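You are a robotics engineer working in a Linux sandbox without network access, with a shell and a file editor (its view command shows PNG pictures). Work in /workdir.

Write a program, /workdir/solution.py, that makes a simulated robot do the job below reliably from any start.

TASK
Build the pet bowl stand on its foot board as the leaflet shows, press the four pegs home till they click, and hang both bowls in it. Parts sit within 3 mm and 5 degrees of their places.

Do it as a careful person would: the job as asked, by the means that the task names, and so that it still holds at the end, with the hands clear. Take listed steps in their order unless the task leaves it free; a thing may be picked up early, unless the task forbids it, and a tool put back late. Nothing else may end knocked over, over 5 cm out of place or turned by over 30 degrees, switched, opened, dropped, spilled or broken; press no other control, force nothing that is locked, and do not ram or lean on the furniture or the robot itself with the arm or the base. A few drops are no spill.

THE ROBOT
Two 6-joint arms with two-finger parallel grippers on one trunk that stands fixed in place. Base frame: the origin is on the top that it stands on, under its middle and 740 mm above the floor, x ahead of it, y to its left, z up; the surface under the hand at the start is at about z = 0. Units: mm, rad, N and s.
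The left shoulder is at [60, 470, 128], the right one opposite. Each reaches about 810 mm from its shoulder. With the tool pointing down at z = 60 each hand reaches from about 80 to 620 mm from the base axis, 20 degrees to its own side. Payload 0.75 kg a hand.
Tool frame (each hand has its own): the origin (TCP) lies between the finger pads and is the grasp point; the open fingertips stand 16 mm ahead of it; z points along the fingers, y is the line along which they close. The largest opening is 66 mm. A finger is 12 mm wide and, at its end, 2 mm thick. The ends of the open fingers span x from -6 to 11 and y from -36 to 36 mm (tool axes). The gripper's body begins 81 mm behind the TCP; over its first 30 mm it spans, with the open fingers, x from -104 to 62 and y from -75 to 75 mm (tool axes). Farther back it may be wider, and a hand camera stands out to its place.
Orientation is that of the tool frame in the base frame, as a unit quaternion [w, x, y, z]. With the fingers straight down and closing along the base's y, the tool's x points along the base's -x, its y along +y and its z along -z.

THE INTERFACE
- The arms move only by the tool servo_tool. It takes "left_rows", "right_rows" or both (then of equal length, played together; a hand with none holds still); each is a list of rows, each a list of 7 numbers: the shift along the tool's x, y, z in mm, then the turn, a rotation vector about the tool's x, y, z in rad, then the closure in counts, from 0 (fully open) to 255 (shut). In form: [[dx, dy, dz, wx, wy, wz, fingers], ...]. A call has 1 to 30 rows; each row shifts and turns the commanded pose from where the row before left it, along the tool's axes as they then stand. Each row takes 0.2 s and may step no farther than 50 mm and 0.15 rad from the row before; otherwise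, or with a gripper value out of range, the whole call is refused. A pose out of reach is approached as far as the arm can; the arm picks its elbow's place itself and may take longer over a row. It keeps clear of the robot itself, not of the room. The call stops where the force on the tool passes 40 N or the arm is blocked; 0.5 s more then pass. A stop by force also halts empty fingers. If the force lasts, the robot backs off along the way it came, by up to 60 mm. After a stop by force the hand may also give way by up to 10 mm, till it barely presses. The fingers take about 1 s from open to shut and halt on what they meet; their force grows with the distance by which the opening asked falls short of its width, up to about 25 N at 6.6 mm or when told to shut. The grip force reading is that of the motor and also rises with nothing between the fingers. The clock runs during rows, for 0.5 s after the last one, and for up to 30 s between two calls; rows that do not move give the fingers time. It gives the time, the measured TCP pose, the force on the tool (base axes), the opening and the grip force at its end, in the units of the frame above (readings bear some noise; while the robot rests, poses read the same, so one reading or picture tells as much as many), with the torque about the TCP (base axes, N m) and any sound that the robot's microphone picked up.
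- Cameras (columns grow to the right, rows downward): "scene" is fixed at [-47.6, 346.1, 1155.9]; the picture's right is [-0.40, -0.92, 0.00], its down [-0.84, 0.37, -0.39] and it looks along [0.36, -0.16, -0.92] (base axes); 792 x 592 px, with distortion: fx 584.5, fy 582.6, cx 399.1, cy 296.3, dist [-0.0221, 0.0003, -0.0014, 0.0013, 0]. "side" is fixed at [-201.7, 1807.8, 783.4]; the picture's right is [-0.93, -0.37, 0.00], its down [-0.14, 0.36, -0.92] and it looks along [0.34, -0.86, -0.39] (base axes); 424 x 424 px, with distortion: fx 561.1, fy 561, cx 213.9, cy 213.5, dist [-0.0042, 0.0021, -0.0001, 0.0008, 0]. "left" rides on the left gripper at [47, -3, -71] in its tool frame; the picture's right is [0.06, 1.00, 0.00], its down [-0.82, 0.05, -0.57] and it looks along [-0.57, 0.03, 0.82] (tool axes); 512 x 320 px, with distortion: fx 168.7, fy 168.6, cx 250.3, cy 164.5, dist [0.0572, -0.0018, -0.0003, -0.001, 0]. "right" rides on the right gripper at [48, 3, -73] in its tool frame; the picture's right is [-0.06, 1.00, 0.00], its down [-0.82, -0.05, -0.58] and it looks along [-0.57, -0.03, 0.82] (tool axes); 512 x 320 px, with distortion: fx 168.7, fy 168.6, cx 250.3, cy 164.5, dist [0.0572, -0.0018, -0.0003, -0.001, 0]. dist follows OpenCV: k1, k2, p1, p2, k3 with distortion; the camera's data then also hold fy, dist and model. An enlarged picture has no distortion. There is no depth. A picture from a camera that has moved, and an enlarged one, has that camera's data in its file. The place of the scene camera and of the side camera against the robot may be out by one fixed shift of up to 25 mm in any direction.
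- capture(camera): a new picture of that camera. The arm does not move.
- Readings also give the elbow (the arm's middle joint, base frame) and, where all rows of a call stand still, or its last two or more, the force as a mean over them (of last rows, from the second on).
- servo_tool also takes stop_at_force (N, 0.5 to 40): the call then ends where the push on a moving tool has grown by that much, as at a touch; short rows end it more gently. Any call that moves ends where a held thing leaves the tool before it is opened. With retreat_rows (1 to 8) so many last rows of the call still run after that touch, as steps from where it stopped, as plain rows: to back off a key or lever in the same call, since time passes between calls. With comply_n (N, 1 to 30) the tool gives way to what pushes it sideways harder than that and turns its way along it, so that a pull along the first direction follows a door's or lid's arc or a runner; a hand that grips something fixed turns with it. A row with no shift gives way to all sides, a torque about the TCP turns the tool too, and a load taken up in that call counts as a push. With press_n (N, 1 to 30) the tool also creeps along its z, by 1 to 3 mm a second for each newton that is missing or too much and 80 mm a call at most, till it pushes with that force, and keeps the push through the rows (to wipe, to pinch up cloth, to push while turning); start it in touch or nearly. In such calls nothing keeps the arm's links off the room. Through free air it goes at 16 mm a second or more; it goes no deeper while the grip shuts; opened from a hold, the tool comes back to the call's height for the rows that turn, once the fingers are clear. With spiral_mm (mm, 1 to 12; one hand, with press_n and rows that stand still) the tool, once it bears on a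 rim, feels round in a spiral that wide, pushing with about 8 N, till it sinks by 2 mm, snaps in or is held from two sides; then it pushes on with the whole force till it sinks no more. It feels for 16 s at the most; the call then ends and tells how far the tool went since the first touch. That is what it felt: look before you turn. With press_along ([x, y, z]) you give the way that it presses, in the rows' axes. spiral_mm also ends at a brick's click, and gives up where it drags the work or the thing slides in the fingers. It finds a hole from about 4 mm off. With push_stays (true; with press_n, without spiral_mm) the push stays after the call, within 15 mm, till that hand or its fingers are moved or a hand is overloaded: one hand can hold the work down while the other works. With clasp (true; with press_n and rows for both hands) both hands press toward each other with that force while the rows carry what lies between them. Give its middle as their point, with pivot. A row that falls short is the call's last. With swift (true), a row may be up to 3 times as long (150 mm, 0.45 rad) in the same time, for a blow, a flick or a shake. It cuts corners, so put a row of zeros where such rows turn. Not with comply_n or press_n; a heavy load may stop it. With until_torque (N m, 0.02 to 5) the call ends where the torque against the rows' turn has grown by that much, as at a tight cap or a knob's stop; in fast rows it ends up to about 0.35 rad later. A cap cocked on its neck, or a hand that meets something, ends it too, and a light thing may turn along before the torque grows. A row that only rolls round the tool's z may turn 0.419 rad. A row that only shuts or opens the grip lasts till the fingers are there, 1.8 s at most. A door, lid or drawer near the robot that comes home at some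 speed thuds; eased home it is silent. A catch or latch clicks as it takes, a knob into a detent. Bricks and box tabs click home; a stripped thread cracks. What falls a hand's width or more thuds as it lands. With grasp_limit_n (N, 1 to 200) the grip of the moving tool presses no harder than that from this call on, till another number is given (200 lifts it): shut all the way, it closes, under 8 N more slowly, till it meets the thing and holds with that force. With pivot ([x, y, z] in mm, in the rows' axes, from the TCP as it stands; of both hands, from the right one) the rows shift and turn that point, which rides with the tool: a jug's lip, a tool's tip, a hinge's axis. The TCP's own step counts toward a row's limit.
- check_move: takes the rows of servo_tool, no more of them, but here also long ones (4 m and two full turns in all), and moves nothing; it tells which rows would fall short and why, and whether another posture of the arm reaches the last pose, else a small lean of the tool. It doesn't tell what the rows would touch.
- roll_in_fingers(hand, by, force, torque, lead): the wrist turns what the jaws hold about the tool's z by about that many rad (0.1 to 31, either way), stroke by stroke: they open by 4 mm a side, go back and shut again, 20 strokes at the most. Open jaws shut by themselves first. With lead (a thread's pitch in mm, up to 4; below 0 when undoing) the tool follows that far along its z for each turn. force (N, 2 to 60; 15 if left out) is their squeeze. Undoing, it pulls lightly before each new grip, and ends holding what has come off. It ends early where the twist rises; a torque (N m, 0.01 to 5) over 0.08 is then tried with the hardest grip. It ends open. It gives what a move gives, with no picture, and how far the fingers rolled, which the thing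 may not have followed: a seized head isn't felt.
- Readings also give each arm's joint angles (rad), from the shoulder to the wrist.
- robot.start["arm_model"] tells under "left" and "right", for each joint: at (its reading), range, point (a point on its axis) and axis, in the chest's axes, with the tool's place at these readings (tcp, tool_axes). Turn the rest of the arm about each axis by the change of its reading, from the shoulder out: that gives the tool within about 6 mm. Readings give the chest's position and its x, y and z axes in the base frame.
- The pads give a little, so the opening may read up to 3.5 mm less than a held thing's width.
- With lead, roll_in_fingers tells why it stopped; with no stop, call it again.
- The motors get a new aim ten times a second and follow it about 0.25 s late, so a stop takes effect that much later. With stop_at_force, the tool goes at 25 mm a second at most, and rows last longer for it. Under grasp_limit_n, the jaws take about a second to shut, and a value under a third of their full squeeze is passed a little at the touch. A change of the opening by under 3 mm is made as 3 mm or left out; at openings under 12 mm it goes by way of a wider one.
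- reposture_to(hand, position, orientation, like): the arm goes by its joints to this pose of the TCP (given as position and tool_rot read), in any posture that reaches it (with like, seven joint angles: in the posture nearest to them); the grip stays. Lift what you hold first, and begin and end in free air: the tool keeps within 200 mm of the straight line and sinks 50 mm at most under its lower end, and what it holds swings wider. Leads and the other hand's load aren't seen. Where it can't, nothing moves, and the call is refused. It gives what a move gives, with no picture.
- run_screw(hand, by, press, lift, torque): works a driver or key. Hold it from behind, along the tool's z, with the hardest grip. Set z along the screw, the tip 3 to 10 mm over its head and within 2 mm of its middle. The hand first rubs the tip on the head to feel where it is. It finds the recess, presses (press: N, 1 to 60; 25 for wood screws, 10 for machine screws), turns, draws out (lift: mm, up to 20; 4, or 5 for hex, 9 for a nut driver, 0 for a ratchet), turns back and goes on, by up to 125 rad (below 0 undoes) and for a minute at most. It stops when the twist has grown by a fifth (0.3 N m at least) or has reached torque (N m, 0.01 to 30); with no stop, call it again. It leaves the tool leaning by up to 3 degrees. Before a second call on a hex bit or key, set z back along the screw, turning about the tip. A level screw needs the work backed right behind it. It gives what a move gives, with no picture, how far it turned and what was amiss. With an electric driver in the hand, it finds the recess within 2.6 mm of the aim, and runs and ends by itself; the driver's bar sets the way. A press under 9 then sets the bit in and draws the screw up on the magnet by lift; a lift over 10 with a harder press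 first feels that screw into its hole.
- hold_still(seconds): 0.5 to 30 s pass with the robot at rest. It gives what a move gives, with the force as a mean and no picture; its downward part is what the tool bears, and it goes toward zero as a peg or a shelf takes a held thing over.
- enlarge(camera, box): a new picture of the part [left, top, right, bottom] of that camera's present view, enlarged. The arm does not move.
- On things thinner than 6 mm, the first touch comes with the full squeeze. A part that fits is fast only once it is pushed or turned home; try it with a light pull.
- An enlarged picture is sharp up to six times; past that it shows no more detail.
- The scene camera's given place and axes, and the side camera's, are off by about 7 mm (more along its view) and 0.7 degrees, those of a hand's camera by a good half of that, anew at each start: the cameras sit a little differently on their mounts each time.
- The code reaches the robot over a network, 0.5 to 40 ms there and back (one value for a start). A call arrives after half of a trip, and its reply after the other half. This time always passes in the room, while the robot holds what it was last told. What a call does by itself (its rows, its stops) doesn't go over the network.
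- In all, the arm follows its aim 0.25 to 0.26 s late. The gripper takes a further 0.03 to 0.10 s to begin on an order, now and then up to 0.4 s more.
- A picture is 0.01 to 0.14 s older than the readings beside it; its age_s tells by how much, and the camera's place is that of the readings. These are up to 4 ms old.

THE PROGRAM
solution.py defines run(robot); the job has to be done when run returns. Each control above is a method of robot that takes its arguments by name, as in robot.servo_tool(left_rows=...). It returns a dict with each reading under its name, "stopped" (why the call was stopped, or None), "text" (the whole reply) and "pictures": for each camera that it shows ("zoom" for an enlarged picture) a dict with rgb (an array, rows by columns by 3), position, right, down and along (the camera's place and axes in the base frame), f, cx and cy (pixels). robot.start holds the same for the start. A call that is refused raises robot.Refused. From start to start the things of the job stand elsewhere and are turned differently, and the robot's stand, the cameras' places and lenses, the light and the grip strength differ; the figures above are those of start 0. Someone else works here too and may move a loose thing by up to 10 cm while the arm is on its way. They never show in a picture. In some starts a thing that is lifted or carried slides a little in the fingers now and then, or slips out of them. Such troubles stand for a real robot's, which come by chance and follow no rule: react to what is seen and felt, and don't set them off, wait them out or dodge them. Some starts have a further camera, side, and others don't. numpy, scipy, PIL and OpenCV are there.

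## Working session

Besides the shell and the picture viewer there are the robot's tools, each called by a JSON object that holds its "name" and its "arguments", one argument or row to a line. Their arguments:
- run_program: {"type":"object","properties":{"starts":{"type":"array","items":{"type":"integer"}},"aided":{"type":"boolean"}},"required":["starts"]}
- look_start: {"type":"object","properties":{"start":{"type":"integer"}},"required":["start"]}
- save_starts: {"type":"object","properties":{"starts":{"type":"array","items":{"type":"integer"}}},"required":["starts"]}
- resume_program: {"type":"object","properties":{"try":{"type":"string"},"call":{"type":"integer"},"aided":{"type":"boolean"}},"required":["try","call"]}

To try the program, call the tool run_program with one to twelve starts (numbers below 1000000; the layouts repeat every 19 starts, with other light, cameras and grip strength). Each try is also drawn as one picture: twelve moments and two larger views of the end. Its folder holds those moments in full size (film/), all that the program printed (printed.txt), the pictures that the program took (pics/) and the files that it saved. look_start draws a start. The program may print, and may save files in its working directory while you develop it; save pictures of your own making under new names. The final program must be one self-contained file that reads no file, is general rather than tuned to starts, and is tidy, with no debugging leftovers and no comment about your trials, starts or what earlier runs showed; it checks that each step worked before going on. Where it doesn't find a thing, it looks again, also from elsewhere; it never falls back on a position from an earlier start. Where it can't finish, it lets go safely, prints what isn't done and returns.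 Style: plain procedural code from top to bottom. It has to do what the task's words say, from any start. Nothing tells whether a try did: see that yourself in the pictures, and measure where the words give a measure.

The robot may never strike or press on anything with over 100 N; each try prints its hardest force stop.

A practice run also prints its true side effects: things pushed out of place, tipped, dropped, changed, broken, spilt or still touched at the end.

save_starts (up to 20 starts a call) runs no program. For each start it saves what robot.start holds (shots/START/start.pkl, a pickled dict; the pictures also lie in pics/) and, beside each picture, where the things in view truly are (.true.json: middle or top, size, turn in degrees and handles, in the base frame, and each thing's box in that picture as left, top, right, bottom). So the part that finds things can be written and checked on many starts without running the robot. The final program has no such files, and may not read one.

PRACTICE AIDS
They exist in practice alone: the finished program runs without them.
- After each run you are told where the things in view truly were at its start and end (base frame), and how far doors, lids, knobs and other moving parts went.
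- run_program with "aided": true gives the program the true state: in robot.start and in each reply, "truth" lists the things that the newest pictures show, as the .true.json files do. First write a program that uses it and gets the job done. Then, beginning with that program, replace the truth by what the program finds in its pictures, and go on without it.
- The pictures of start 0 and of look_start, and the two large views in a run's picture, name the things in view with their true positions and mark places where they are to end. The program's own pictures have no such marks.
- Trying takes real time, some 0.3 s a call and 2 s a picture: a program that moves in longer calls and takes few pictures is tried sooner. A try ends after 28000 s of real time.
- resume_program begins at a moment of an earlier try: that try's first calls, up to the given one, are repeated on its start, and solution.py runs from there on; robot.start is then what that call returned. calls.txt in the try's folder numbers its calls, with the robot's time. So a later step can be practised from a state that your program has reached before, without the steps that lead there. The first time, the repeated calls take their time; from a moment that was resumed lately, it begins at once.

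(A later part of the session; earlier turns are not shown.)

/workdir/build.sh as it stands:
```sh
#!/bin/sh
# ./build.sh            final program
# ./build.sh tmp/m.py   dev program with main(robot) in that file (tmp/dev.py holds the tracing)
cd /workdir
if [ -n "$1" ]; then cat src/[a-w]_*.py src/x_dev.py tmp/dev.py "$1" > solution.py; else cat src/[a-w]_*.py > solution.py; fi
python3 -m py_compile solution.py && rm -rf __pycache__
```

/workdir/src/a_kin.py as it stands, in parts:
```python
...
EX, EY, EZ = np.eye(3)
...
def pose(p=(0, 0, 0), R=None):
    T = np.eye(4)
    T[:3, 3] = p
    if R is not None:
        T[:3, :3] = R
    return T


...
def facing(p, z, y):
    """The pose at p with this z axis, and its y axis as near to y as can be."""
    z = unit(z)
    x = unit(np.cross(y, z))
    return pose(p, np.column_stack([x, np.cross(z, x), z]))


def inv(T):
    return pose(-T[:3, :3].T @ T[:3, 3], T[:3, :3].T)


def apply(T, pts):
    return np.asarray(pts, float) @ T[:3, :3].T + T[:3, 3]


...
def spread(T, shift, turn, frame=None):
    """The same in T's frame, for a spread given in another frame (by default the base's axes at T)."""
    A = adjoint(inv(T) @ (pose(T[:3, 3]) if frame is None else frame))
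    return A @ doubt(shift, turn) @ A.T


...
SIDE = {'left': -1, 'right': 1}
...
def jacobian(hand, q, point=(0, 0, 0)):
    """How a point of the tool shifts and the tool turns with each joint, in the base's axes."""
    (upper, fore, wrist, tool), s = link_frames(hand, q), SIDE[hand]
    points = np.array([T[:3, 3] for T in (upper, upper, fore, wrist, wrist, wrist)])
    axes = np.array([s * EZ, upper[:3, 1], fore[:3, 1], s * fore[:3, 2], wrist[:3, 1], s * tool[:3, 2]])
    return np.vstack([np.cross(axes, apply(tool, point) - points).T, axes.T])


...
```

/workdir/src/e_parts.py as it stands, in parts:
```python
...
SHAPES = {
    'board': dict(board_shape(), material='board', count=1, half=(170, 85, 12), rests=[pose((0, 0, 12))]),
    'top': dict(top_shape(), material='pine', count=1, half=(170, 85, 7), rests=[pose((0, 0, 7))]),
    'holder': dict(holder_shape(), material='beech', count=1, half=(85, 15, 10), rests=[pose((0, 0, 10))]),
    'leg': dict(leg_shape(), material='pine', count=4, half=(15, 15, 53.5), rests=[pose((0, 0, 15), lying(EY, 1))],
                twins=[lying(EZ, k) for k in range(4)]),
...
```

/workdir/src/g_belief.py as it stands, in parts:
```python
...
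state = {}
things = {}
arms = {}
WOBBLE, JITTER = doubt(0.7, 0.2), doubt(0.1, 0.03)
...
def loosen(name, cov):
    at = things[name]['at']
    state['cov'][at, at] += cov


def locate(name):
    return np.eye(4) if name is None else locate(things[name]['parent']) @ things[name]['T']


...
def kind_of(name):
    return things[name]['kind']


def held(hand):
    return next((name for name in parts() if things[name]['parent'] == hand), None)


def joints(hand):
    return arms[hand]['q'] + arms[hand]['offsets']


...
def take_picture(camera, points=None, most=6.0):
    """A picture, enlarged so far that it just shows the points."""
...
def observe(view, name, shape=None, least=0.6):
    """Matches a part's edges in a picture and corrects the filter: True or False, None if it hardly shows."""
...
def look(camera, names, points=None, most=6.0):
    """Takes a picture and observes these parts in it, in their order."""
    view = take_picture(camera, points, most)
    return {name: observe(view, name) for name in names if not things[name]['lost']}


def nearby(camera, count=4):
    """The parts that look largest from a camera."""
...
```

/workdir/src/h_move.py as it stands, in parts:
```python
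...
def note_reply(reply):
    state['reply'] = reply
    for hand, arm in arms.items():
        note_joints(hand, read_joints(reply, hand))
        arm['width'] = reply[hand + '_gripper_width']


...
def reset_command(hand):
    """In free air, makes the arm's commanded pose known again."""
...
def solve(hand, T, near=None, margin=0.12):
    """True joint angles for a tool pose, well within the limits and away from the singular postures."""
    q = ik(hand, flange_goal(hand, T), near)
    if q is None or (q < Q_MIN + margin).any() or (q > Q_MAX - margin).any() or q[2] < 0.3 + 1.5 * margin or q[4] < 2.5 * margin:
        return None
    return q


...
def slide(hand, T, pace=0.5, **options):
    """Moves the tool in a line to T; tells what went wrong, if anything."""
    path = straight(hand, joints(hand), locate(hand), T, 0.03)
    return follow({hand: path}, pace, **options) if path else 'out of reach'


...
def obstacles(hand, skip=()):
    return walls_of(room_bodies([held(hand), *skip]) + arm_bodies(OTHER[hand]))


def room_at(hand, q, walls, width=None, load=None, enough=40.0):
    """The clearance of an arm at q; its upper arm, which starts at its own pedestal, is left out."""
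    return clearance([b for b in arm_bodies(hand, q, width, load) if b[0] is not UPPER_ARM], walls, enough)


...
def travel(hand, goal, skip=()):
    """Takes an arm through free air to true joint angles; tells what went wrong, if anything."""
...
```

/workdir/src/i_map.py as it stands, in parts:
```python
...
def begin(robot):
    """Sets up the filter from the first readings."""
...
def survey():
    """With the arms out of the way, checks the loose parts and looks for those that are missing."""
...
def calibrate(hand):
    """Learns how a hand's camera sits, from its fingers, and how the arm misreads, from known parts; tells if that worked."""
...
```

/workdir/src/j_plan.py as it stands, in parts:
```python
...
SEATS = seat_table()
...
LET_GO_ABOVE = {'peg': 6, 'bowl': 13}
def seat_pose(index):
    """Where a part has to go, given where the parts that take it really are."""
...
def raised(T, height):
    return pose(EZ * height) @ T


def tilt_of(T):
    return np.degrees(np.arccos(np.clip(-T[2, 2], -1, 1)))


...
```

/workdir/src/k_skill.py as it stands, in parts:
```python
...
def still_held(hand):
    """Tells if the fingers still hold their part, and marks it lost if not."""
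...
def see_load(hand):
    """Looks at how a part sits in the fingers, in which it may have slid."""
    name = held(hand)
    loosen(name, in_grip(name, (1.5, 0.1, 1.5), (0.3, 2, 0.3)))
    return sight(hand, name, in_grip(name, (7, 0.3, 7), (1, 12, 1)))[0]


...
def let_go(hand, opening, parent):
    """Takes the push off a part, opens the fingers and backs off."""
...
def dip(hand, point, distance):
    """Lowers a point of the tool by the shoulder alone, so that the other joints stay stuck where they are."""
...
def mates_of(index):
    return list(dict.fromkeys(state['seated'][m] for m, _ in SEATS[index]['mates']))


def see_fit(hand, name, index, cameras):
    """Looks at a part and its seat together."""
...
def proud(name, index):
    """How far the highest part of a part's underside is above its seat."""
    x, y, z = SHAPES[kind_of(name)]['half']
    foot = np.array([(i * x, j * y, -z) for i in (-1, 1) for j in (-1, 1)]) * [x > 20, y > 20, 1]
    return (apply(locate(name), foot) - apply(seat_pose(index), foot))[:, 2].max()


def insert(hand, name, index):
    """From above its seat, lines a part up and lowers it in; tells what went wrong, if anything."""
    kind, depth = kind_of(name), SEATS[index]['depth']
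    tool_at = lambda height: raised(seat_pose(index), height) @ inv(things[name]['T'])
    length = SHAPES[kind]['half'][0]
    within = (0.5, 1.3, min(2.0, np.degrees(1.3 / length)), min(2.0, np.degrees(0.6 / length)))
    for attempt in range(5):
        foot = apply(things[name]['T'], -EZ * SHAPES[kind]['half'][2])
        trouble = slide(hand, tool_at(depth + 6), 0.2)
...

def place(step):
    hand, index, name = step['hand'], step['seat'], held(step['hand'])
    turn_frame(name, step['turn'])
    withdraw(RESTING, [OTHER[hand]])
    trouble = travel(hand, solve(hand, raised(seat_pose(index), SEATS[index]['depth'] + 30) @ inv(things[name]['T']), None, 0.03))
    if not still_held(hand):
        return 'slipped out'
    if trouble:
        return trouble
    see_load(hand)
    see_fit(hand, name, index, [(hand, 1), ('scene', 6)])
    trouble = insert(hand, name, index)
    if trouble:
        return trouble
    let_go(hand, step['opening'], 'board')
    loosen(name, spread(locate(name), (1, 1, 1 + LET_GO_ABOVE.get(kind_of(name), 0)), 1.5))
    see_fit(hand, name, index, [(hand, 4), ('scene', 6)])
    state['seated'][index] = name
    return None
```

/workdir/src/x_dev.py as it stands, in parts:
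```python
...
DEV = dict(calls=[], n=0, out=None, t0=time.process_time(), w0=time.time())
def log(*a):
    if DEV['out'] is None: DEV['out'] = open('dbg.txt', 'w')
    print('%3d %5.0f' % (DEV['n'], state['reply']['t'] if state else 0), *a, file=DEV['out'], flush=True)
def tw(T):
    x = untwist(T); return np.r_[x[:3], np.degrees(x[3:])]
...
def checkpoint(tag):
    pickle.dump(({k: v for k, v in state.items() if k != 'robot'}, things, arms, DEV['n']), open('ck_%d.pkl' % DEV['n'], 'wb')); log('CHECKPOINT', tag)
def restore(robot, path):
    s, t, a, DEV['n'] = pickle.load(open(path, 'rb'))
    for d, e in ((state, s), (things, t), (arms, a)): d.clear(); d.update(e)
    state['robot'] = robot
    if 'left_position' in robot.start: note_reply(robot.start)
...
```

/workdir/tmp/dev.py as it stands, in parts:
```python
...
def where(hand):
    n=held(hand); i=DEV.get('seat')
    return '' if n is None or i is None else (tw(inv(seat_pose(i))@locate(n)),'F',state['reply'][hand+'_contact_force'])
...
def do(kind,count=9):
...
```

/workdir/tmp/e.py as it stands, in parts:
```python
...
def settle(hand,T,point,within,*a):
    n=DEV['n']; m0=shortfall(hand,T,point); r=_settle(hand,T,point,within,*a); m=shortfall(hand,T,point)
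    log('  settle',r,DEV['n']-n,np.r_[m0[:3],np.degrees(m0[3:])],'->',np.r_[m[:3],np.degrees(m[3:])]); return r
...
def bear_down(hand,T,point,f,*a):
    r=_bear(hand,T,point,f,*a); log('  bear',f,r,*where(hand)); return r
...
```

```bash
cd /workdir; cat > tmp/m.py <<'E'
def tipoff(name,i):
    X=inv(seat_pose(i))@locate(name); return np.r_[apply(X,(0,0,-53.5))+[0,0,53.5],tw(X)[3:]]
def side_post(hand,target,azs):
    rng, walls, best = np.random.default_rng(0), obstacles(hand), None
    mount = things[hand + ' camera']['T'][:3, 3]
    for _ in range(3000):
        az=rng.choice(azs); el=rng.uniform(.25,.5); d=np.array([np.cos(az)*np.cos(el),np.sin(az)*np.cos(el),-np.sin(el)])
        eye=target-d*rng.uniform(150,220)
        C=facing(eye,d+rng.normal(0,.2,3),rng.normal(size=3)); T=C@inv(things[hand+' camera']['T'])
        v=apply(inv(T),target)-mount
        if v[0]/v[2]<-.3: continue
        q=solve(hand,T,margin=.15)
        if q is None or abs(q[3])>1.9: continue
        cost=np.linalg.norm(eye-target)+100*el
        if (best is None or cost<best[0]) and room_at(hand,q,walls,66)>20: best=cost,q
    return best[1]
def main(robot):
    restore(robot,'/workdir/runs/013_start9/ck_97.pkl')
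    hand='left'; name=held(hand); i=3; DEV['seat']=i
    tool_at=lambda h,o=(0,0): raised(seat_pose(i),h)@pose((*o,0))@inv(things[name]['T'])
    travel(hand,solve(hand,tool_at(47))); see_load(hand); see_fit(hand,name,i,[(hand,1)])
    log('TOOL',tilt_of(tool_at(0)),tool_at(0)[:3,2],joints(hand))
    B=locate('board'); yaw=np.arctan2(B[1,0],B[0,0]); mouth=apply(seat_pose(i),(0,0,-36.7))
    travel('right',side_post('right',mouth,[yaw+np.pi/2,yaw-np.pi/2])); look('right',['board']+nearby('right',3))
    def side():
        v=take_picture('right',mouth+np.array([[-22,-22,-5],[22,22,25],[22,-22,-5],[-22,22,25]]),6); observe(v,'board',least=.5); observe(v,name,least=.5)
    rng=np.random.default_rng(0)
    for o in [(0,0),(1.2,0),(-1.2,0),(0,1.2),(0,-1.2),(2,0),(-2,0),(0,2),(0,-2),(1.5,1.5),(-1.5,1.5),(1.5,-1.5),(-1.5,-1.5),(3,0),(0,-3),(-3,3)]:
        foot=apply(things[name]['T'],-EZ*53.5)
        slide(hand,tool_at(20,o),.2); see_fit(hand,name,i,[(hand,1)]); side()
        settle(hand,tool_at(19,o),foot,(.4,1,1,1),6); see_fit(hand,name,i,[(hand,4)])
        b=tipoff(name,i); side(); log('PRE',o,b,tipoff(name,i))
        for f in (2,5,9):
            bear_down(hand,tool_at(16,o),foot,f,2); m=tipoff(name,i)
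            loosen('board',spread(locate('board'),(.3,.3,0),(0,0,.1))); loosen(hand,WOBBLE); see_load(hand); see_fit(hand,name,i,[(hand,4)]); side()
            log('TAP',f,m[:3],tipoff(name,i),state['reply']['left_contact_force'])
            if m[2]<13.5: break
        else:
            t=state['reply']['t']
            r=robot.servo_tool(left_rows=[[0,0,0,0,0,0,255]]*2,press_n=6,spiral_mm=5,press_along=(-locate(hand)[2,:3]).tolist()); note_reply(r)
            loosen('board',spread(locate('board'),(2,2,0),(0,0,.6))); loosen(hand,WOBBLE); see_load(hand); see_fit(hand,name,i,[(hand,1),(hand,4)]); side()
            log('SPIRAL',round(r['t']-t,1),r['stopped'],tipoff(name,i),r['left_contact_force'],locate('board')[:2,3])
            up=locate(hand)[2,:3]
            note_reply(robot.servo_tool(left_rows=[[*(up*4).tolist(),0,0,0,255]]*10)); reset_command(hand)
            loosen('board',spread(locate('board'),(2,2,0),(0,0,.6))); see_load(hand); see_fit(hand,name,i,[(hand,1)])
        slide(hand,tool_at(25),.15)
E
./build.sh tmp/m.py
```

```text
(no output)
```

{"name": "resume_program", "arguments": {
  "try": "013_start9",
  "call": 97
}}

```text
start 9: the program ran to its end; ended at 480 s after 453 calls; force stops 0; side effects: stand leg3 is still touched; picture: runs/016_start9/film.png
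truly, at the start (base frame, mm): foot board middle [169.0, 216.0, 12.0], turned 15.0 degrees; stand leg middle [177.0, -307.0, 15.0], turned -151.0 degrees; stand leg middle [263.0, -301.0, 15.0], turned -170.0 degrees; stand leg middle [312.0, -254.0, 15.0], turned -170.0 degrees; stand leg middle [369.0, -286.0, 15.0], turned -178.0 degrees; long rail middle [407.0, 188.0, 14.0], turned -89.0 degrees; end rail middle [402.0, 565.0, 14.0], turned -175.0 degrees; long rail middle [448.0, 189.0, 14.0], turned -89.0 degrees; end rail middle [382.0, 646.0, 14.0], turned 146.0 degrees; narrow cross rail middle [515.0, -256.0, 10.0], turned 162.0 degrees; two-hole stand top middle [350.0, 448.0, 7.0], turned -1.0 degrees; steel pet bowl middle [171.0, -85.0, 20.0], turned -111.0 degrees; steel pet bowl middle [410.0, -116.0, 20.0], turned -89.0 degrees; dark peg middle [500.0, 253.0, 25.0], turned -93.0 degrees; dark peg middle [498.0, 209.0, 25.0], turned -93.0 degrees; dark peg middle [380.0, -7.0, 7.0], turned 144.0 degrees
truly, at the end (base frame, mm): foot board middle [163.0, 225.0, 12.0], turned 18.0 degrees; stand leg middle [218.0, -267.0, 15.0], turned -151.0 degrees; stand leg middle [265.0, -302.0, 15.0], turned -170.0 degrees; stand leg middle [312.0, -254.0, 15.0], turned -170.0 degrees; stand leg middle [321.0, 203.0, 84.0], turned 108.0 degrees; long rail middle [407.0, 188.0, 14.0], turned -89.0 degrees; end rail middle [402.0, 565.0, 14.0], turned -175.0 degrees; long rail middle [448.0, 189.0, 14.0], turned -89.0 degrees; end rail middle [382.0, 646.0, 14.0], turned 146.0 degrees; narrow cross rail middle [515.0, -256.0, 10.0], turned 162.0 degrees; two-hole stand top middle [350.0, 448.0, 7.0], turned -1.0 degrees; steel pet bowl middle [171.0,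 -85.0, 20.0], turned -111.0 degrees; steel pet bowl middle [410.0, -116.0, 20.0], turned -89.0 degrees; dark peg middle [500.0, 253.0, 25.0], turned -93.0 degrees; dark peg middle [498.0, 209.0, 25.0], turned -93.0 degrees; dark peg middle [380.0, -7.0, 7.0], turned 144.0 degrees
cpu 51 wall 473
```

```bash
cd /workdir; grep -E "TOOL|PRE|TAP|SPIRAL|REPLY" runs/016_start9/dbg.txt | cut -c1-200; grep -c False runs/016_start9/dbg.txt; ls runs/016_start9/dbg | head -40 | tr '\n' ' '
```

```text
100   133 TOOL 0.7979576734072956 [ 0. -0. -1.] [ 0.8  0.1  1.7  0.   1.3 -0.5]
113   148 PRE (0, 0) [ 0.4  0.2 17.4  0.5  0.1  1. ] [ 0.4  0.4 17.5  0.6  0.1  1. ]
117   150 TAP 2 [ 1.2 -0.1 16.5] [ 0.  -0.6 17.1  0.2  0.   0.4] [-0.4, 0.2, 13.0]
121   151 TAP 5 [ 1.  -0.2 16.9] [ 0.1 -0.4 17.1  0.2 -0.1  0.3] [1.3, -0.9, 17.3]
125   153 TAP 9 [ 0.9 -0.1 16.8] [ 0.3 -0.3 17.   0.2 -0.3  0.1] [0.6, 0.2, 16.9]
126   153 REPLY servo_tool ['the left tool went since the first touch: [-0.3, 0.3, -16.1]', 'stopped in row 2 (left hand): it sank and bears again, or is held from two sides; the commanded pose is now
130   157 SPIRAL 3.8 stopped in row 2 (left hand): it sank and bears again, or is held from two sides; the commanded pose is now the measured one [ 1.1  0.6  1.3  0.6 -0.2  0. ] [1.7, -0.5, 1.2] [159.
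144   168 PRE (1.2, 0) [ 0.   0.  19.  -0.3 -0.3  0.3] [ 0.   0.1 19.  -0.3 -0.3  0.3]
148   169 TAP 2 [ 1.  -0.3 16.6] [ 0.5 -0.4 17.2 -0.2 -0.5 -0.1] [0.0, -1.5, 15.7]
152   171 TAP 5 [ 1.5 -0.2 16.8] [ 0.6 -0.2 17.1  0.  -0.3 -0. ] [0.8, -1.6, 18.9]
156   172 TAP 9 [2.4 0.8 9.8] [1.1 0.4 9.9 0.2 0.  0.1] [0.5, -1.4, 3.4]
163   177 PRE (-1.2, 0) [-2.  -0.7 18.6  0.1  0.2  0.7] [-2.1 -0.7 18.6  0.1  0.1  0.7]
167   178 TAP 2 [-1.  -0.1 18.1] [-2.1 -0.7 18.4  0.   0.1  0.3] [-0.6, -0.5, 12.5]
171   180 TAP 5 [-1.3 -0.2 18.3] [-2.3 -0.8 18.4  0.1  0.1  0.3] [-3.0, 3.3, 10.3]
175   182 TAP 9 [-1.2 -0.1 18.3] [-2.4 -0.7 18.4 -0.1  0.4  0.3] [4.2, -2.3, 19.3]
176   182 REPLY servo_tool ['the left tool went since the first touch: [-0.8, 2.0, -17.1]', 'stopped in row 2 (left hand): it sank and bears again, or is held from two sides; the commanded pose is now
180   187 SPIRAL 5.3 stopped in row 2 (left hand): it sank and bears again, or is held from two sides; the commanded pose is now the measured one [ 1.2  0.6  1.7  0.5 -0.3  0.1] [1.7, -1.5, 1.0] [159.
195   199 PRE (0, 1.2) [-0.8  1.1 18.5 -0.3 -0.3  0.5] [-0.8  1.1 18.6 -0.3 -0.3  0.5]
199   200 TAP 2 [-0.3  0.9 17.8] [-1.   1.  18.4  0.4 -0.4 -0.1] [-1.0, 0.8, 13.9]
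203   202 TAP 5 [-0.1  1.1 17.9] [-1.2  1.  18.4  0.4 -0.1 -0. ] [2.3, -1.6, 18.9]
207   204 TAP 9 [-0.1  1.2 17.9] [-1.3  1.  18.4  0.6  0.2  0.1] [1.6, -1.0, 22.0]
208   204 REPLY servo_tool ['the left tool went since the first touch: [1.3, -0.5, -11.7]', 'stopped in row 2 (left hand): it sank and bears again, or is held from two sides; the commanded pose is now
212   210 SPIRAL 5.6 stopped in row 2 (left hand): it sank and bears again, or is held from two sides; the commanded pose is now the measured one [ 1.2  0.5  7.1  0.9 -2.3 -0.4] [1.8, -2.8, 5.7] [157.
226   221 PRE (0, -1.2) [-0.9 -1.3 19.  -0.3 -0.6  0.3] [-0.9 -1.3 19.1 -0.3 -0.6  0.3]
230   222 TAP 2 [-0.4 -1.1 18.1] [-1.3 -1.5 18.3 -0.1 -0.1  0. ] [1.0, -2.8, 15.6]
234   224 TAP 5 [-0.7 -1.4 18. ] [-1.5 -1.6 18.3  0.1  0.  -0.1] [3.2, -2.4, 18.4]
238   226 TAP 9 [-0.4 -1.3 18.2] [-1.5 -1.5 18.2  0.1  0.3  0.1] [1.7, -0.7, 21.0]
239   226 REPLY servo_tool ['the left tool went since the first touch: [-1.7, 1.6, -15.6]', 'stopped in row 2 (left hand): it sank and bears again, or is held from two sides; the commanded pose is now
243   231 SPIRAL 5.1 stopped in row 2 (left hand): it sank and bears again, or is held from two sides; the commanded pose is now the measured one [0.7 0.5 2.5 0.5 0.3 0. ] [-0.4, -0.2, 0.5] [155.3 228
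257   242 PRE (2, 0) [ 1.  -0.2 18.1  0.1 -0.2 -0.2] [ 1.  -0.2 18.1  0.1 -0.2 -0.2]
261   244 TAP 2 [ 2.  -0.1 15. ] [ 0.6 -0.1 14.8  0.1  0.1 -0.1] [1.0, -0.6, 3.4]
265   245 TAP 5 [ 2.   0.5 13.2] [ 0.8  0.2 12.9  0.2 -0.1  0.2] [0.5, 0.5, 3.0]
277   254 PRE (-2, 0) [-3.  -0.5 18.4 -0.3  0.1  0.1] [-2.9 -0.4 18.6 -0.3  0.   0.1]
281   256 TAP 2 [-3.  -0.1 17.5] [-4.  -0.4 17.7  0.2  0.3 -0.1] [1.2, -3.0, 15.1]
285   258 TAP 5 [-3.  -0.4 17.6] [-4.2 -0.5 17.4  0.3  0.5 -0.1] [2.5, -1.5, 19.2]
289   259 TAP 9 [-3.1  0.1 17.3] [-4.4 -0.4 17.4  0.1  0.5  0.2] [1.9, -0.7, 20.4]
290   259 REPLY servo_tool ['the left tool went since the first touch: [0.8, 4.7, -9.5]', 'stopped in row 2 (left hand): it sank and bears again, or is held from two sides; the commanded pose is now t
294   273 SPIRAL 14.1 stopped in row 2 (left hand): it sank and bears again, or is held from two sides; the commanded pose is now the measured one [0.4 0.2 8.8 1.9 0.2 0.1] [-0.7, -0.2, 0.3] [153.1 23
310   287 PRE (0, 2) [-2.5  1.4 20.4  0.   0.3  0. ] [-2.5  1.4 20.4  0.   0.3  0. ]
314   288 TAP 2 [-1.5  2.6 16.9] [-2.9  1.9 17.2  0.1  0.5  0.1] [1.3, -1.3, 9.4]
318   290 TAP 5 [-1.7  2.4 17.1] [-2.9  2.  17.   0.2  0.6  0. ] [0.4, -0.8, 13.2]
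322   292 TAP 9 [-1.7  2.4 16.9] [-3.   1.9 16.8  0.2  0.6  0. ] [2.0, -0.9, 17.7]
323   292 REPLY servo_tool ['the left tool went since the first touch: [0.2, 5.2, -3.6]']
327   309 SPIRAL 17.3 None [ 5.3  0.9 16.4  0.6 -2.1 -0.3] [-5.3, 3.4, 11.5] [152.1 234.5]
339   319 PRE (0, -2) [-1.  -2.3 18.5  0.3 -0.   0.5] [-1.  -2.3 18.6  0.3 -0.   0.5]
343   320 TAP 2 [ 0.5 -2.  16.6] [-0.6 -2.1 16.6  0.4  0.  -0. ] [3.1, -1.1, 14.4]
347   322 TAP 5 [ 0.1 -1.7 16.5] [-0.6 -2.2 16.5  0.4  0.1 -0.2] [0.8, -1.1, 14.8]
351   324 TAP 9 [ 0.3 -1.6 16.5] [-0.6 -2.1 16.7  0.3  0.   0.1] [1.2, -0.4, 19.3]
352   324 REPLY servo_tool ['the left tool went since the first touch: [-2.0, -3.3, -5.2]', 'stopped in row 2 (left hand): it sank and bears again, or is held from two sides; the commanded pose is now
356   333 SPIRAL 9.3 stopped in row 2 (left hand): it sank and bears again, or is held from two sides; the commanded pose is now the measured one [ 0.5  0.2 12.6 -0.2 -3.1 -0.1] [0.5, -0.9, -0.3] [152
372   347 PRE (1.5, 1.5) [-0.5  0.1 20.  -0.1  0.1  0. ] [-0.4  0.1 20.1 -0.1  0.1  0. ]
376   348 TAP 2 [ 2.   0.9 16.4] [ 0.8  0.5 16.5  0.1 -0.  -0.1] [1.9, -0.8, 5.0]
380   350 TAP 5 [ 1.7  0.5 14.1] [ 0.7  0.2 13.9  0.1  0.1 -0.2] [1.8, 0.7, 3.5]
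384   352 TAP 9 [ 2.3  0.8 12.1] [ 0.7  0.2 12.4  0.   0.4  0. ] [3.1, -2.6, 4.0]
396   361 PRE (-1.5, 1.5) [-3.1  0.7 18.5  0.2 -0.   0.7] [-3.   0.7 18.6  0.2 -0.   0.7]
400   362 TAP 2 [-2.7  0.8 17.7] [-4.1  0.3 17.5  0.2  0.3  0.2] [2.7, -3.7, 14.9]
404   364 TAP 5 [-3.2  0.5 17.4] [-4.1  0.4 17.6  0.3  0.4  0.2] [0.3, 0.2, 12.3]
408   366 TAP 9 [-3.1  0.9 17.3] [-4.1  0.4 17.5  0.3  0.5  0.3] [2.3, -1.5, 18.9]
409   366 REPLY servo_tool ['the left tool went since the first touch: [1.5, 3.6, -13.6]', 'stopped in row 2 (left hand): it sank and bears again, or is held from two sides; the commanded pose is now 
413   372 SPIRAL 6.2 stopped in row 2 (left hand): it sank and bears again, or is held from two sides; the commanded pose is now the measured one [ 0.8  0.4  4.3  1.8 -1.1 -0.4] [1.5, -1.4, -0.9] [152
425   382 PRE (1.5, -1.5) [ 0.3 -1.8 19.  -0.  -0.2 -0. ] [ 0.3 -1.8 19.   0.  -0.2  0. ]
429   383 TAP 2 [ 1.6 -1.2 16.9] [ 0.5 -1.5 17.1  0.  -0.  -0.1] [0.8, -2.7, 15.5]
433   385 TAP 5 [ 1.3 -1.2 17. ] [ 0.2 -1.5 17.1 -0.   0.2  0.2] [-2.7, 0.1, 14.3]
437   386 TAP 9 [ 1.1 -1.2 16.9] [ 0.1 -1.5 17.2 -0.   0.2  0.2] [-0.5, 1.7, 16.2]
438   386 REPLY servo_tool ['the left tool went since the first touch: [-0.7, -0.2, -11.7]', 'stopped in row 2 (left hand): it sank and bears again, or is held from two sides; the commanded pose is no
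442   390 SPIRAL 3.8 stopped in row 2 (left hand): it sank and bears again, or is held from two sides; the commanded pose is now the measured one [ 0.6  0.4  5.5  0.5 -0.4 -0.1] [0.5, -0.3, 0.2] [152.
453   399 PRE (-1.5, -1.5) [-2.8 -1.7 19.9 -0.1  0.1 -0.2] [-2.8 -1.7 19.9 -0.1  0.1 -0.2]
457   400 TAP 2 [-1.3 -1.4 17.2] [-2.7 -1.6 17.5  0.   0.1 -0.1] [-0.4, -0.7, 11.5]
461   402 TAP 5 [-1.7 -1.5 17.1] [-2.8 -1.6 17.5  0.2  0.3 -0.1] [1.4, -2.5, 16.1]
465   404 TAP 9 [-2.  -1.2 17.3] [-3.  -1.5 17.6  0.3  0.3  0.2] [3.1, -2.0, 21.3]
466   404 REPLY servo_tool ['the left tool went since the first touch: [0.0, 3.7, -3.6]']
470   421 SPIRAL 17.4 None [ 0.6  0.1 16.3  2.2  0.9  1.3] [-8.8, 2.6, 8.7] [151.4 241.9]
483   432 PRE (3, 0) [ 2.  -0.1 18.4  0.1  0.1  0.2] [ 2.  -0.1 18.5  0.2  0.1  0.3]
487   433 TAP 2 [ 2.2  0.5 14.4] [ 0.9  0.2 14.6  0.1  0.3  0. ] [2.0, -0.3, 3.6]
491   435 TAP 5 [ 2.4  0.6 12.5] [ 0.8  0.3 12.7  0.1  0.5 -0.3] [1.4, -0.6, 3.1]
499   440 PRE (0, -3) [-0.8 -3.2 18.9  0.3 -0.1 -0.4] [-0.8 -3.2 19.   0.3 -0.1 -0.4]
503   442 TAP 2 [-0.5 -3.2 17.3] [-1.7 -3.6 17.5  0.2  0.1 -0. ] [0.5, 1.1, 11.3]
507   443 TAP 5 [-0.9 -3.1 17.5] [-1.9 -3.5 17.4  0.2  0.1 -0.1] [2.7, -3.2, 18.2]
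511   445 TAP 9 [-0.9 -3.1 17.3] [-1.9 -3.4 17.3  0.4  0.5  0.2] [3.7, -1.9, 21.2]
512   445 REPLY servo_tool ['the left tool went since the first touch: [-2.7, 0.4, -8.5]', 'stopped in row 2 (left hand): it sank and bears again, or is held from two sides; the commanded pose is now 
516   449 SPIRAL 4.0 stopped in row 2 (left hand): it sank and bears again, or is held from two sides; the commanded pose is now the measured one [ 0.7  0.4  9.1  1.1 -1.1  0.2] [-0.1, 0.8, -0.3] [151
528   459 PRE (-3, 3) [-3.8  2.9 18.8 -0.1 -0.1  0. ] [-3.9  2.8 18.7 -0.1 -0.1 -0. ]
532   460 TAP 2 [-4.3  2.8 17.4] [-5.5  2.6 17.9 -0.   0.2 -0.2] [2.6, -2.4, 16.4]
536   462 TAP 5 [-4.9  3.1 17.5] [-5.6  2.6 17.8 -0.1  0.5 -0.1] [1.4, -1.1, 18.5]
540   464 TAP 9 [-4.6  3.2 17.6] [-5.7  2.7 17.7  0.1  0.6 -0.1] [1.2, -0.6, 22.9]
541   464 REPLY servo_tool ['the left tool went since the first touch: [2.6, 7.2, -12.5]', 'stopped in row 2 (left hand): it sank and bears again, or is held from two sides; the commanded pose is now 
545   474 SPIRAL 10.7 stopped in row 2 (left hand): it sank and bears again, or is held from two sides; the commanded pose is now the measured one [ 0.6  0.4  5.5  1.7  0.4 -0.1] [1.0, -0.6, 0.3] [151
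130
099.jpg 100.jpg 102.jpg 104.jpg 105.jpg 112.jpg 113.jpg 115.jpg 116.jpg 117.jpg 119.jpg 120.jpg 121.jpg 123.jpg 124.jpg 125.jpg 127.jpg 128.jpg 129.jpg 130.jpg 133.jpg 134.jpg 137.jpg 138.jpg 143.jpg 144.jpg 146.jpg 147.jpg 148.jpg 150.jpg 151.jpg 152.jpg 154.jpg 155.jpg 156.jpg 159.jpg 160.jpg 162.jpg 163.jpg 165.jpg 
```

```bash
cd /workdir; python3 - <<'E'
import cv2,numpy as np
ims=[cv2.imread(f'runs/016_start9/dbg/{n:03d}.jpg') for n in (105,113,117,130,156,265)]
ims=[cv2.resize(i,(800,500)) for i in ims]
cv2.imwrite('tmp/o.png',np.vstack([np.hstack(ims[i:i+2]) for i in (0,2,4)]))
E
grep -E "obs right" runs/016_start9/dbg.txt | head -20 | cut -c1-160
```

```text
102   140    obs right board False 0.39 [0.2 0.8 2.8 0.7 0.3 0.1] prior [1.2 1.  1.3 0.3 0.3 0.3]
102   140    obs right long rail 1 True 0.93 [-0.4  0.5  1.3  0.2  0.3 -0.1] prior [1.2 1.1 1.1 0.3 0.3 0.3]
102   140    obs right board False 0.37 [-0.3  0.5  1.9  0.4  0.4 -0.1] prior [0.4 0.9 0.9 0.2 0.2 0.2]
102   140    obs right top True 0.73 [ 0.   0.1  0.2 -0.3  0.1  0. ] prior [0.6 0.9 0.8 0.2 0.2 0.2]
105   142    obs right board False 0.10 [-0.1  1.1  1.4 -0.1  0.4 -0.2] prior [0.5 0.9 0.7 0.1 0.2 0.1]
105   142    obs right leg 2 True 0.98 [ 0.7 -0.5  1.8  0.4  0.1 -0. ] prior [0.9 0.6 0.6 0.2 0.2 0.3]
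113   148    obs right board False 0.20 [-0.4  0.5  0.9 -0.   0.4 -0.2] prior [0.4 0.6 0.6 0.1 0.1 0.1]
113   148    obs right leg 2 True 1.00 [-0.3  0.5  0.2  0.2 -0.2 -0. ] prior [0.5 0.3 0.4 0.2 0.2 0.2]
117   150    obs right board False 0.21 [-0.3  0.3  0.8 -0.   0.3 -0.2] prior [0.4 0.6 0.6 0.1 0.1 0.2]
117   150    obs right leg 2 True 0.98 [-0.3  0.3 -0.1  0.1 -0.2  0.1] prior [0.5 0.4 0.6 0.2 0.2 0.3]
121   151    obs right board False 0.19 [-0.2  0.4  0.8 -0.   0.3 -0.2] prior [0.4 0.6 0.6 0.2 0.1 0.2]
121   151    obs right leg 2 True 0.97 [-0.2  0.2 -0.1  0.  -0.2  0. ] prior [0.5 0.4 0.6 0.2 0.2 0.3]
125   153    obs right board False 0.19 [-0.2  0.3  0.8 -0.   0.3 -0.2] prior [0.4 0.6 0.6 0.2 0.1 0.2]
125   153    obs right leg 2 True 0.96 [-0.2  0.3 -0.1  0.  -0.2 -0. ] prior [0.5 0.4 0.6 0.2 0.2 0.3]
130   157    obs right board False 0.11 [ 0.1  1.1  1.1 -0.1  0.3 -0.3] prior [0.5 0.8 0.6 0.2 0.1 0.2]
130   157    obs right leg 2 True 1.00 [ 0.  -0.1 -0.6 -0.1  0.  -0.1] prior [0.5 0.4 0.5 0.2 0.2 0.3]
138   164    obs right board False 0.08 [-0.1  0.8  1.2 -0.   0.3 -0.2] prior [0.4 0.7 0.6 0.2 0.1 0.2]
138   164    obs right leg 2 True 0.99 [-0.   0.1  0.2 -0.1 -0.   0. ] prior [0.5 0.4 0.5 0.2 0.2 0.3]
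144   168    obs right board False 0.15 [-0.1  0.6  1.1 -0.1  0.3 -0.3] prior [0.4 0.6 0.6 0.2 0.1 0.2]
144   168    obs right leg 2 True 0.99 [-0.1  0.2  0.1 -0.   0.1 -0. ] prior [0.4 0.3 0.4 0.1 0.2 0.2]
```

View /workdir/tmp/o.png

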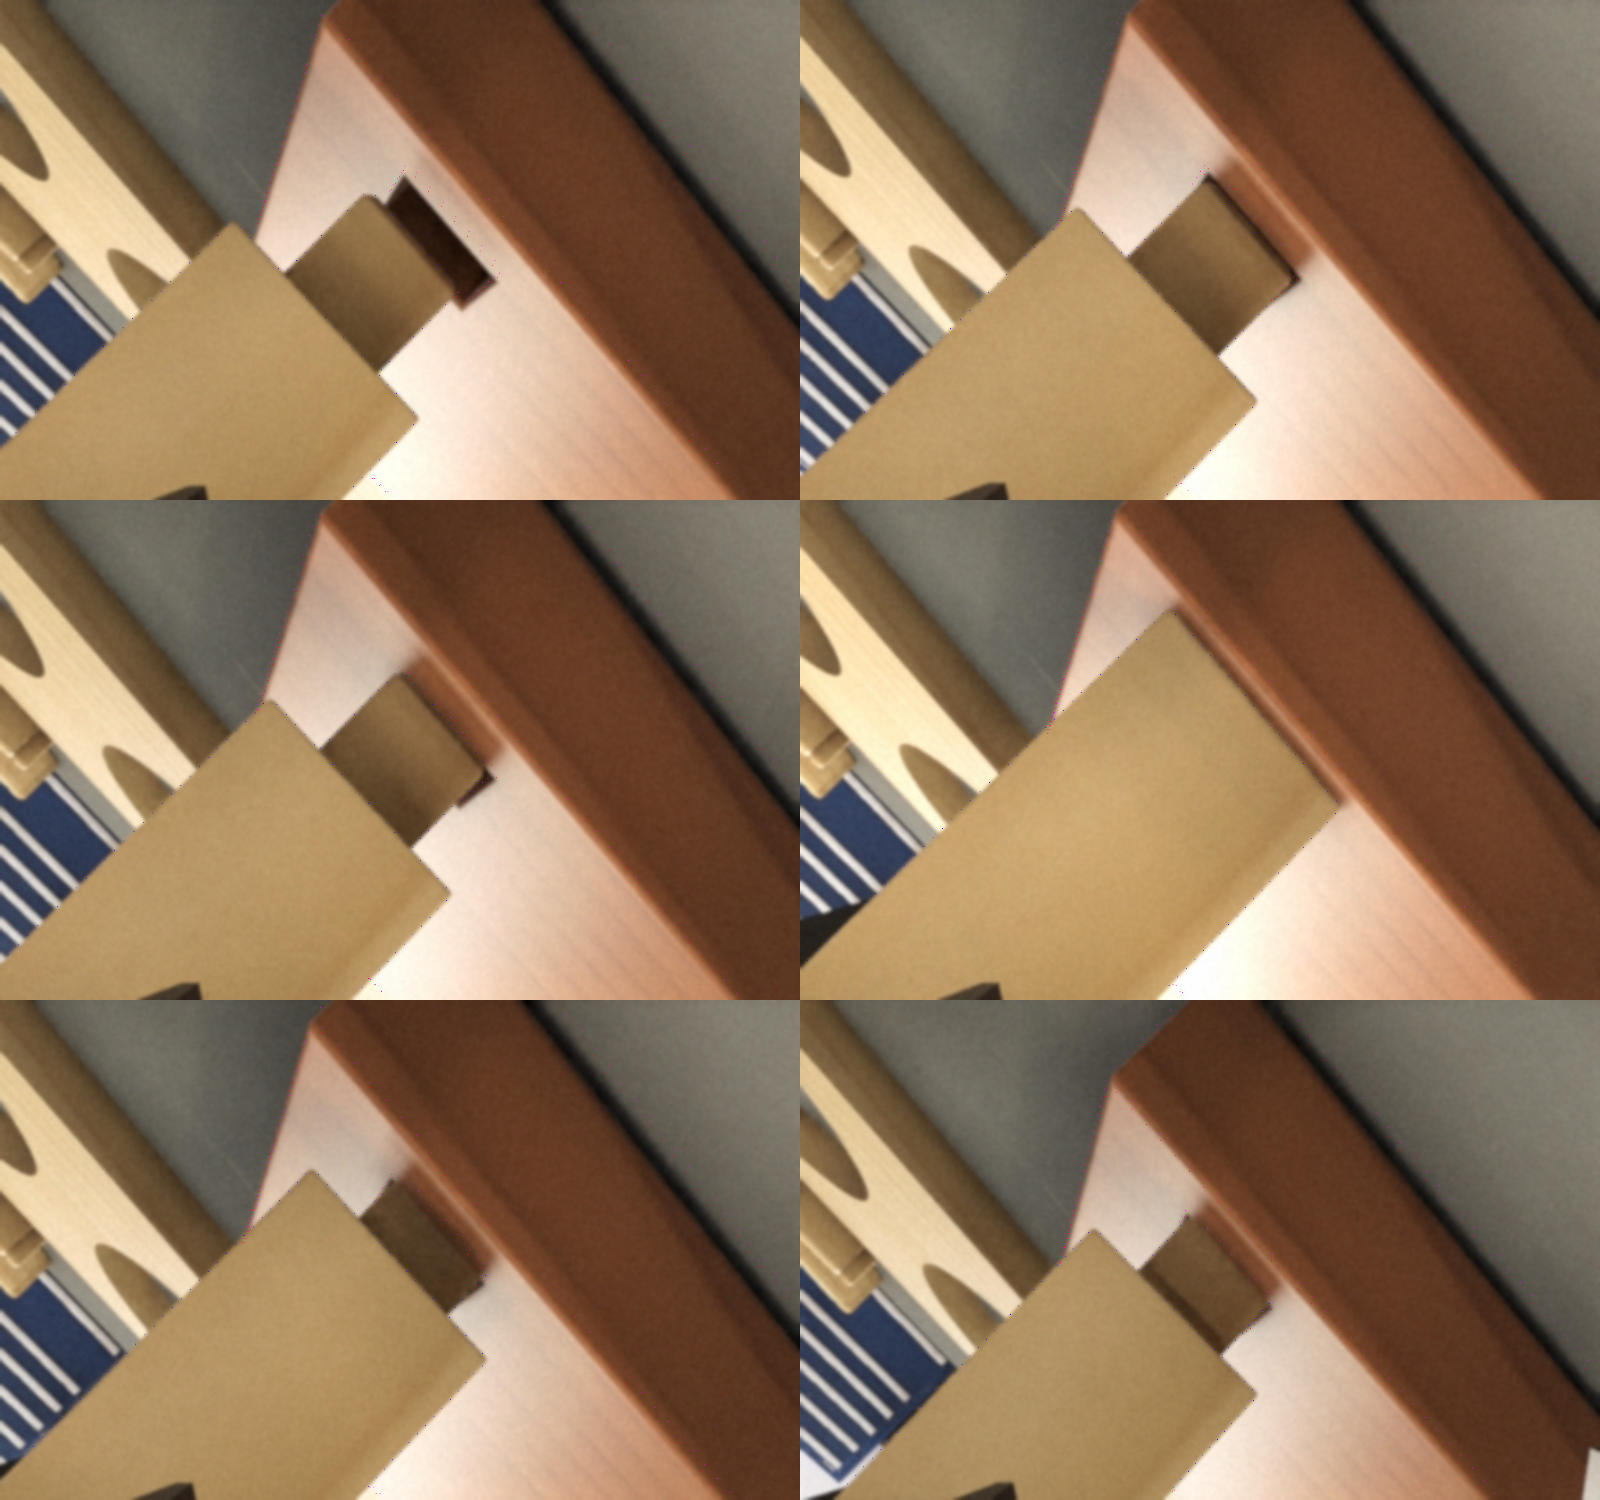

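```bash
cd /workdir
python3 - <<'E'
import re
s=open('/workdir/src/k_skill.py').read()
a=s.index('def insert('); b=s.index('def place(')
s=s[:a]+'''def shaken(hand, index):
    """Allows for what a touch may have moved."""
    loosen(hand, WOBBLE)
    loosen('board', spread(locate('board'), (1.5, 1.5, 0), (0, 0, 0.5)))
    for mate in mates_of(index):
        if mate != 'board':
            loosen(mate, spread(locate(mate), (1.5, 1.5, 0.2), (1.5, 1.5, 0.7)))


def feel_in(hand, width, force=6):
    """Presses straight down and feels round for the opening, then takes the push off; tells if the tool sank."""
    row = [0, 0, 0, 0, 0, 0, arms[hand]['closure']]
    before = locate(hand)[2, 3]
    note_reply(state['robot'].servo_tool(**{hand + '_rows': [row] * 2}, press_n=force, spiral_mm=width,
                                         press_along=(-locate(hand)[2, :3]).tolist()))
    reset_command(hand)
    return before - locate(hand)[2, 3] > 1.5


def insert(hand, name, index):
    """From above its seat, lines a part up and lowers it in; tells what went wrong, if anything."""
    kind, depth = kind_of(name), SEATS[index]['depth']
    tool_at = lambda height: raised(seat_pose(index), height) @ inv(things[name]['T'])
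    length = SHAPES[kind]['half'][0]
    within = (0.6, 1.3, min(1.5, np.degrees(1.3 / length)), min(1.5, np.degrees(0.6 / length)))
    end = LET_GO_ABOVE.get(kind, 0)
    lowest = max(depth - 6, end - 1)
    for attempt in range(5):
        foot = apply(things[name]['T'], -EZ * SHAPES[kind]['half'][2])
        trouble = slide(hand, tool_at(depth + 6), 0.2)
        if trouble:
            return trouble
        for cameras in ([(hand, 1), ('scene', 6)], [(hand, 4)]):
            see_fit(hand, name, index, cameras)
            swing = jacobian(hand, joints(hand), foot)[:3, 1]
            settle(hand, pose(swing / swing[2] * 3.5) @ tool_at(depth), foot, within, 5)
        dip(hand, foot, proud(name, index) - lowest)
        if proud(name, index) > lowest + 3:
            bear_down(hand, tool_at(depth - 1), foot, 6, 2)
        for _ in range(3):
            if proud(name, index) < lowest + 3:
                break
            sank = feel_in(hand, 5)
            if not still_held(hand):
                return 'slipped out'
            shaken(hand, index)
            see_load(hand)
            see_fit(hand, name, index, [(hand, 1), ('scene', 6)])
            if not sank:
                break
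        if proud(name, index) < lowest + 3:
            break
    else:
        slide(hand, tool_at(depth + 30), 0.2)
        return 'does not go in'
    for force in (3,) if end else (5, 12, 20):
        bear_down(hand, tool_at(end), foot, force, 3 + int(max(0, proud(name, index) - end) / 3))
        if proud(name, index) < end + 1:
            break
    return None


'''+s[b:]
s=s.replace('''    let_go(hand, step['opening'], 'board')
''','''    let_go(hand, step['opening'], 'board')
    shaken(hand, index)
''')
open('/workdir/src/k_skill.py','w').write(s)
E
cat >> tmp/dev.py <<'E'
_feel=feel_in
def feel_in(hand,*a):
    t=state['reply']['t']; r=_feel(hand,*a); log('  feel',*a,r,'%.1f s'%(state['reply']['t']-t),*where(hand)); return r
E
cat > tmp/m.py <<'E'
def main(robot):
    begin(robot); survey()
    for h in SIDE: calibrate(h)
    checkpoint('cal'); do('leg',16)
E
./build.sh tmp/m.py
```

```text
(no output)
```

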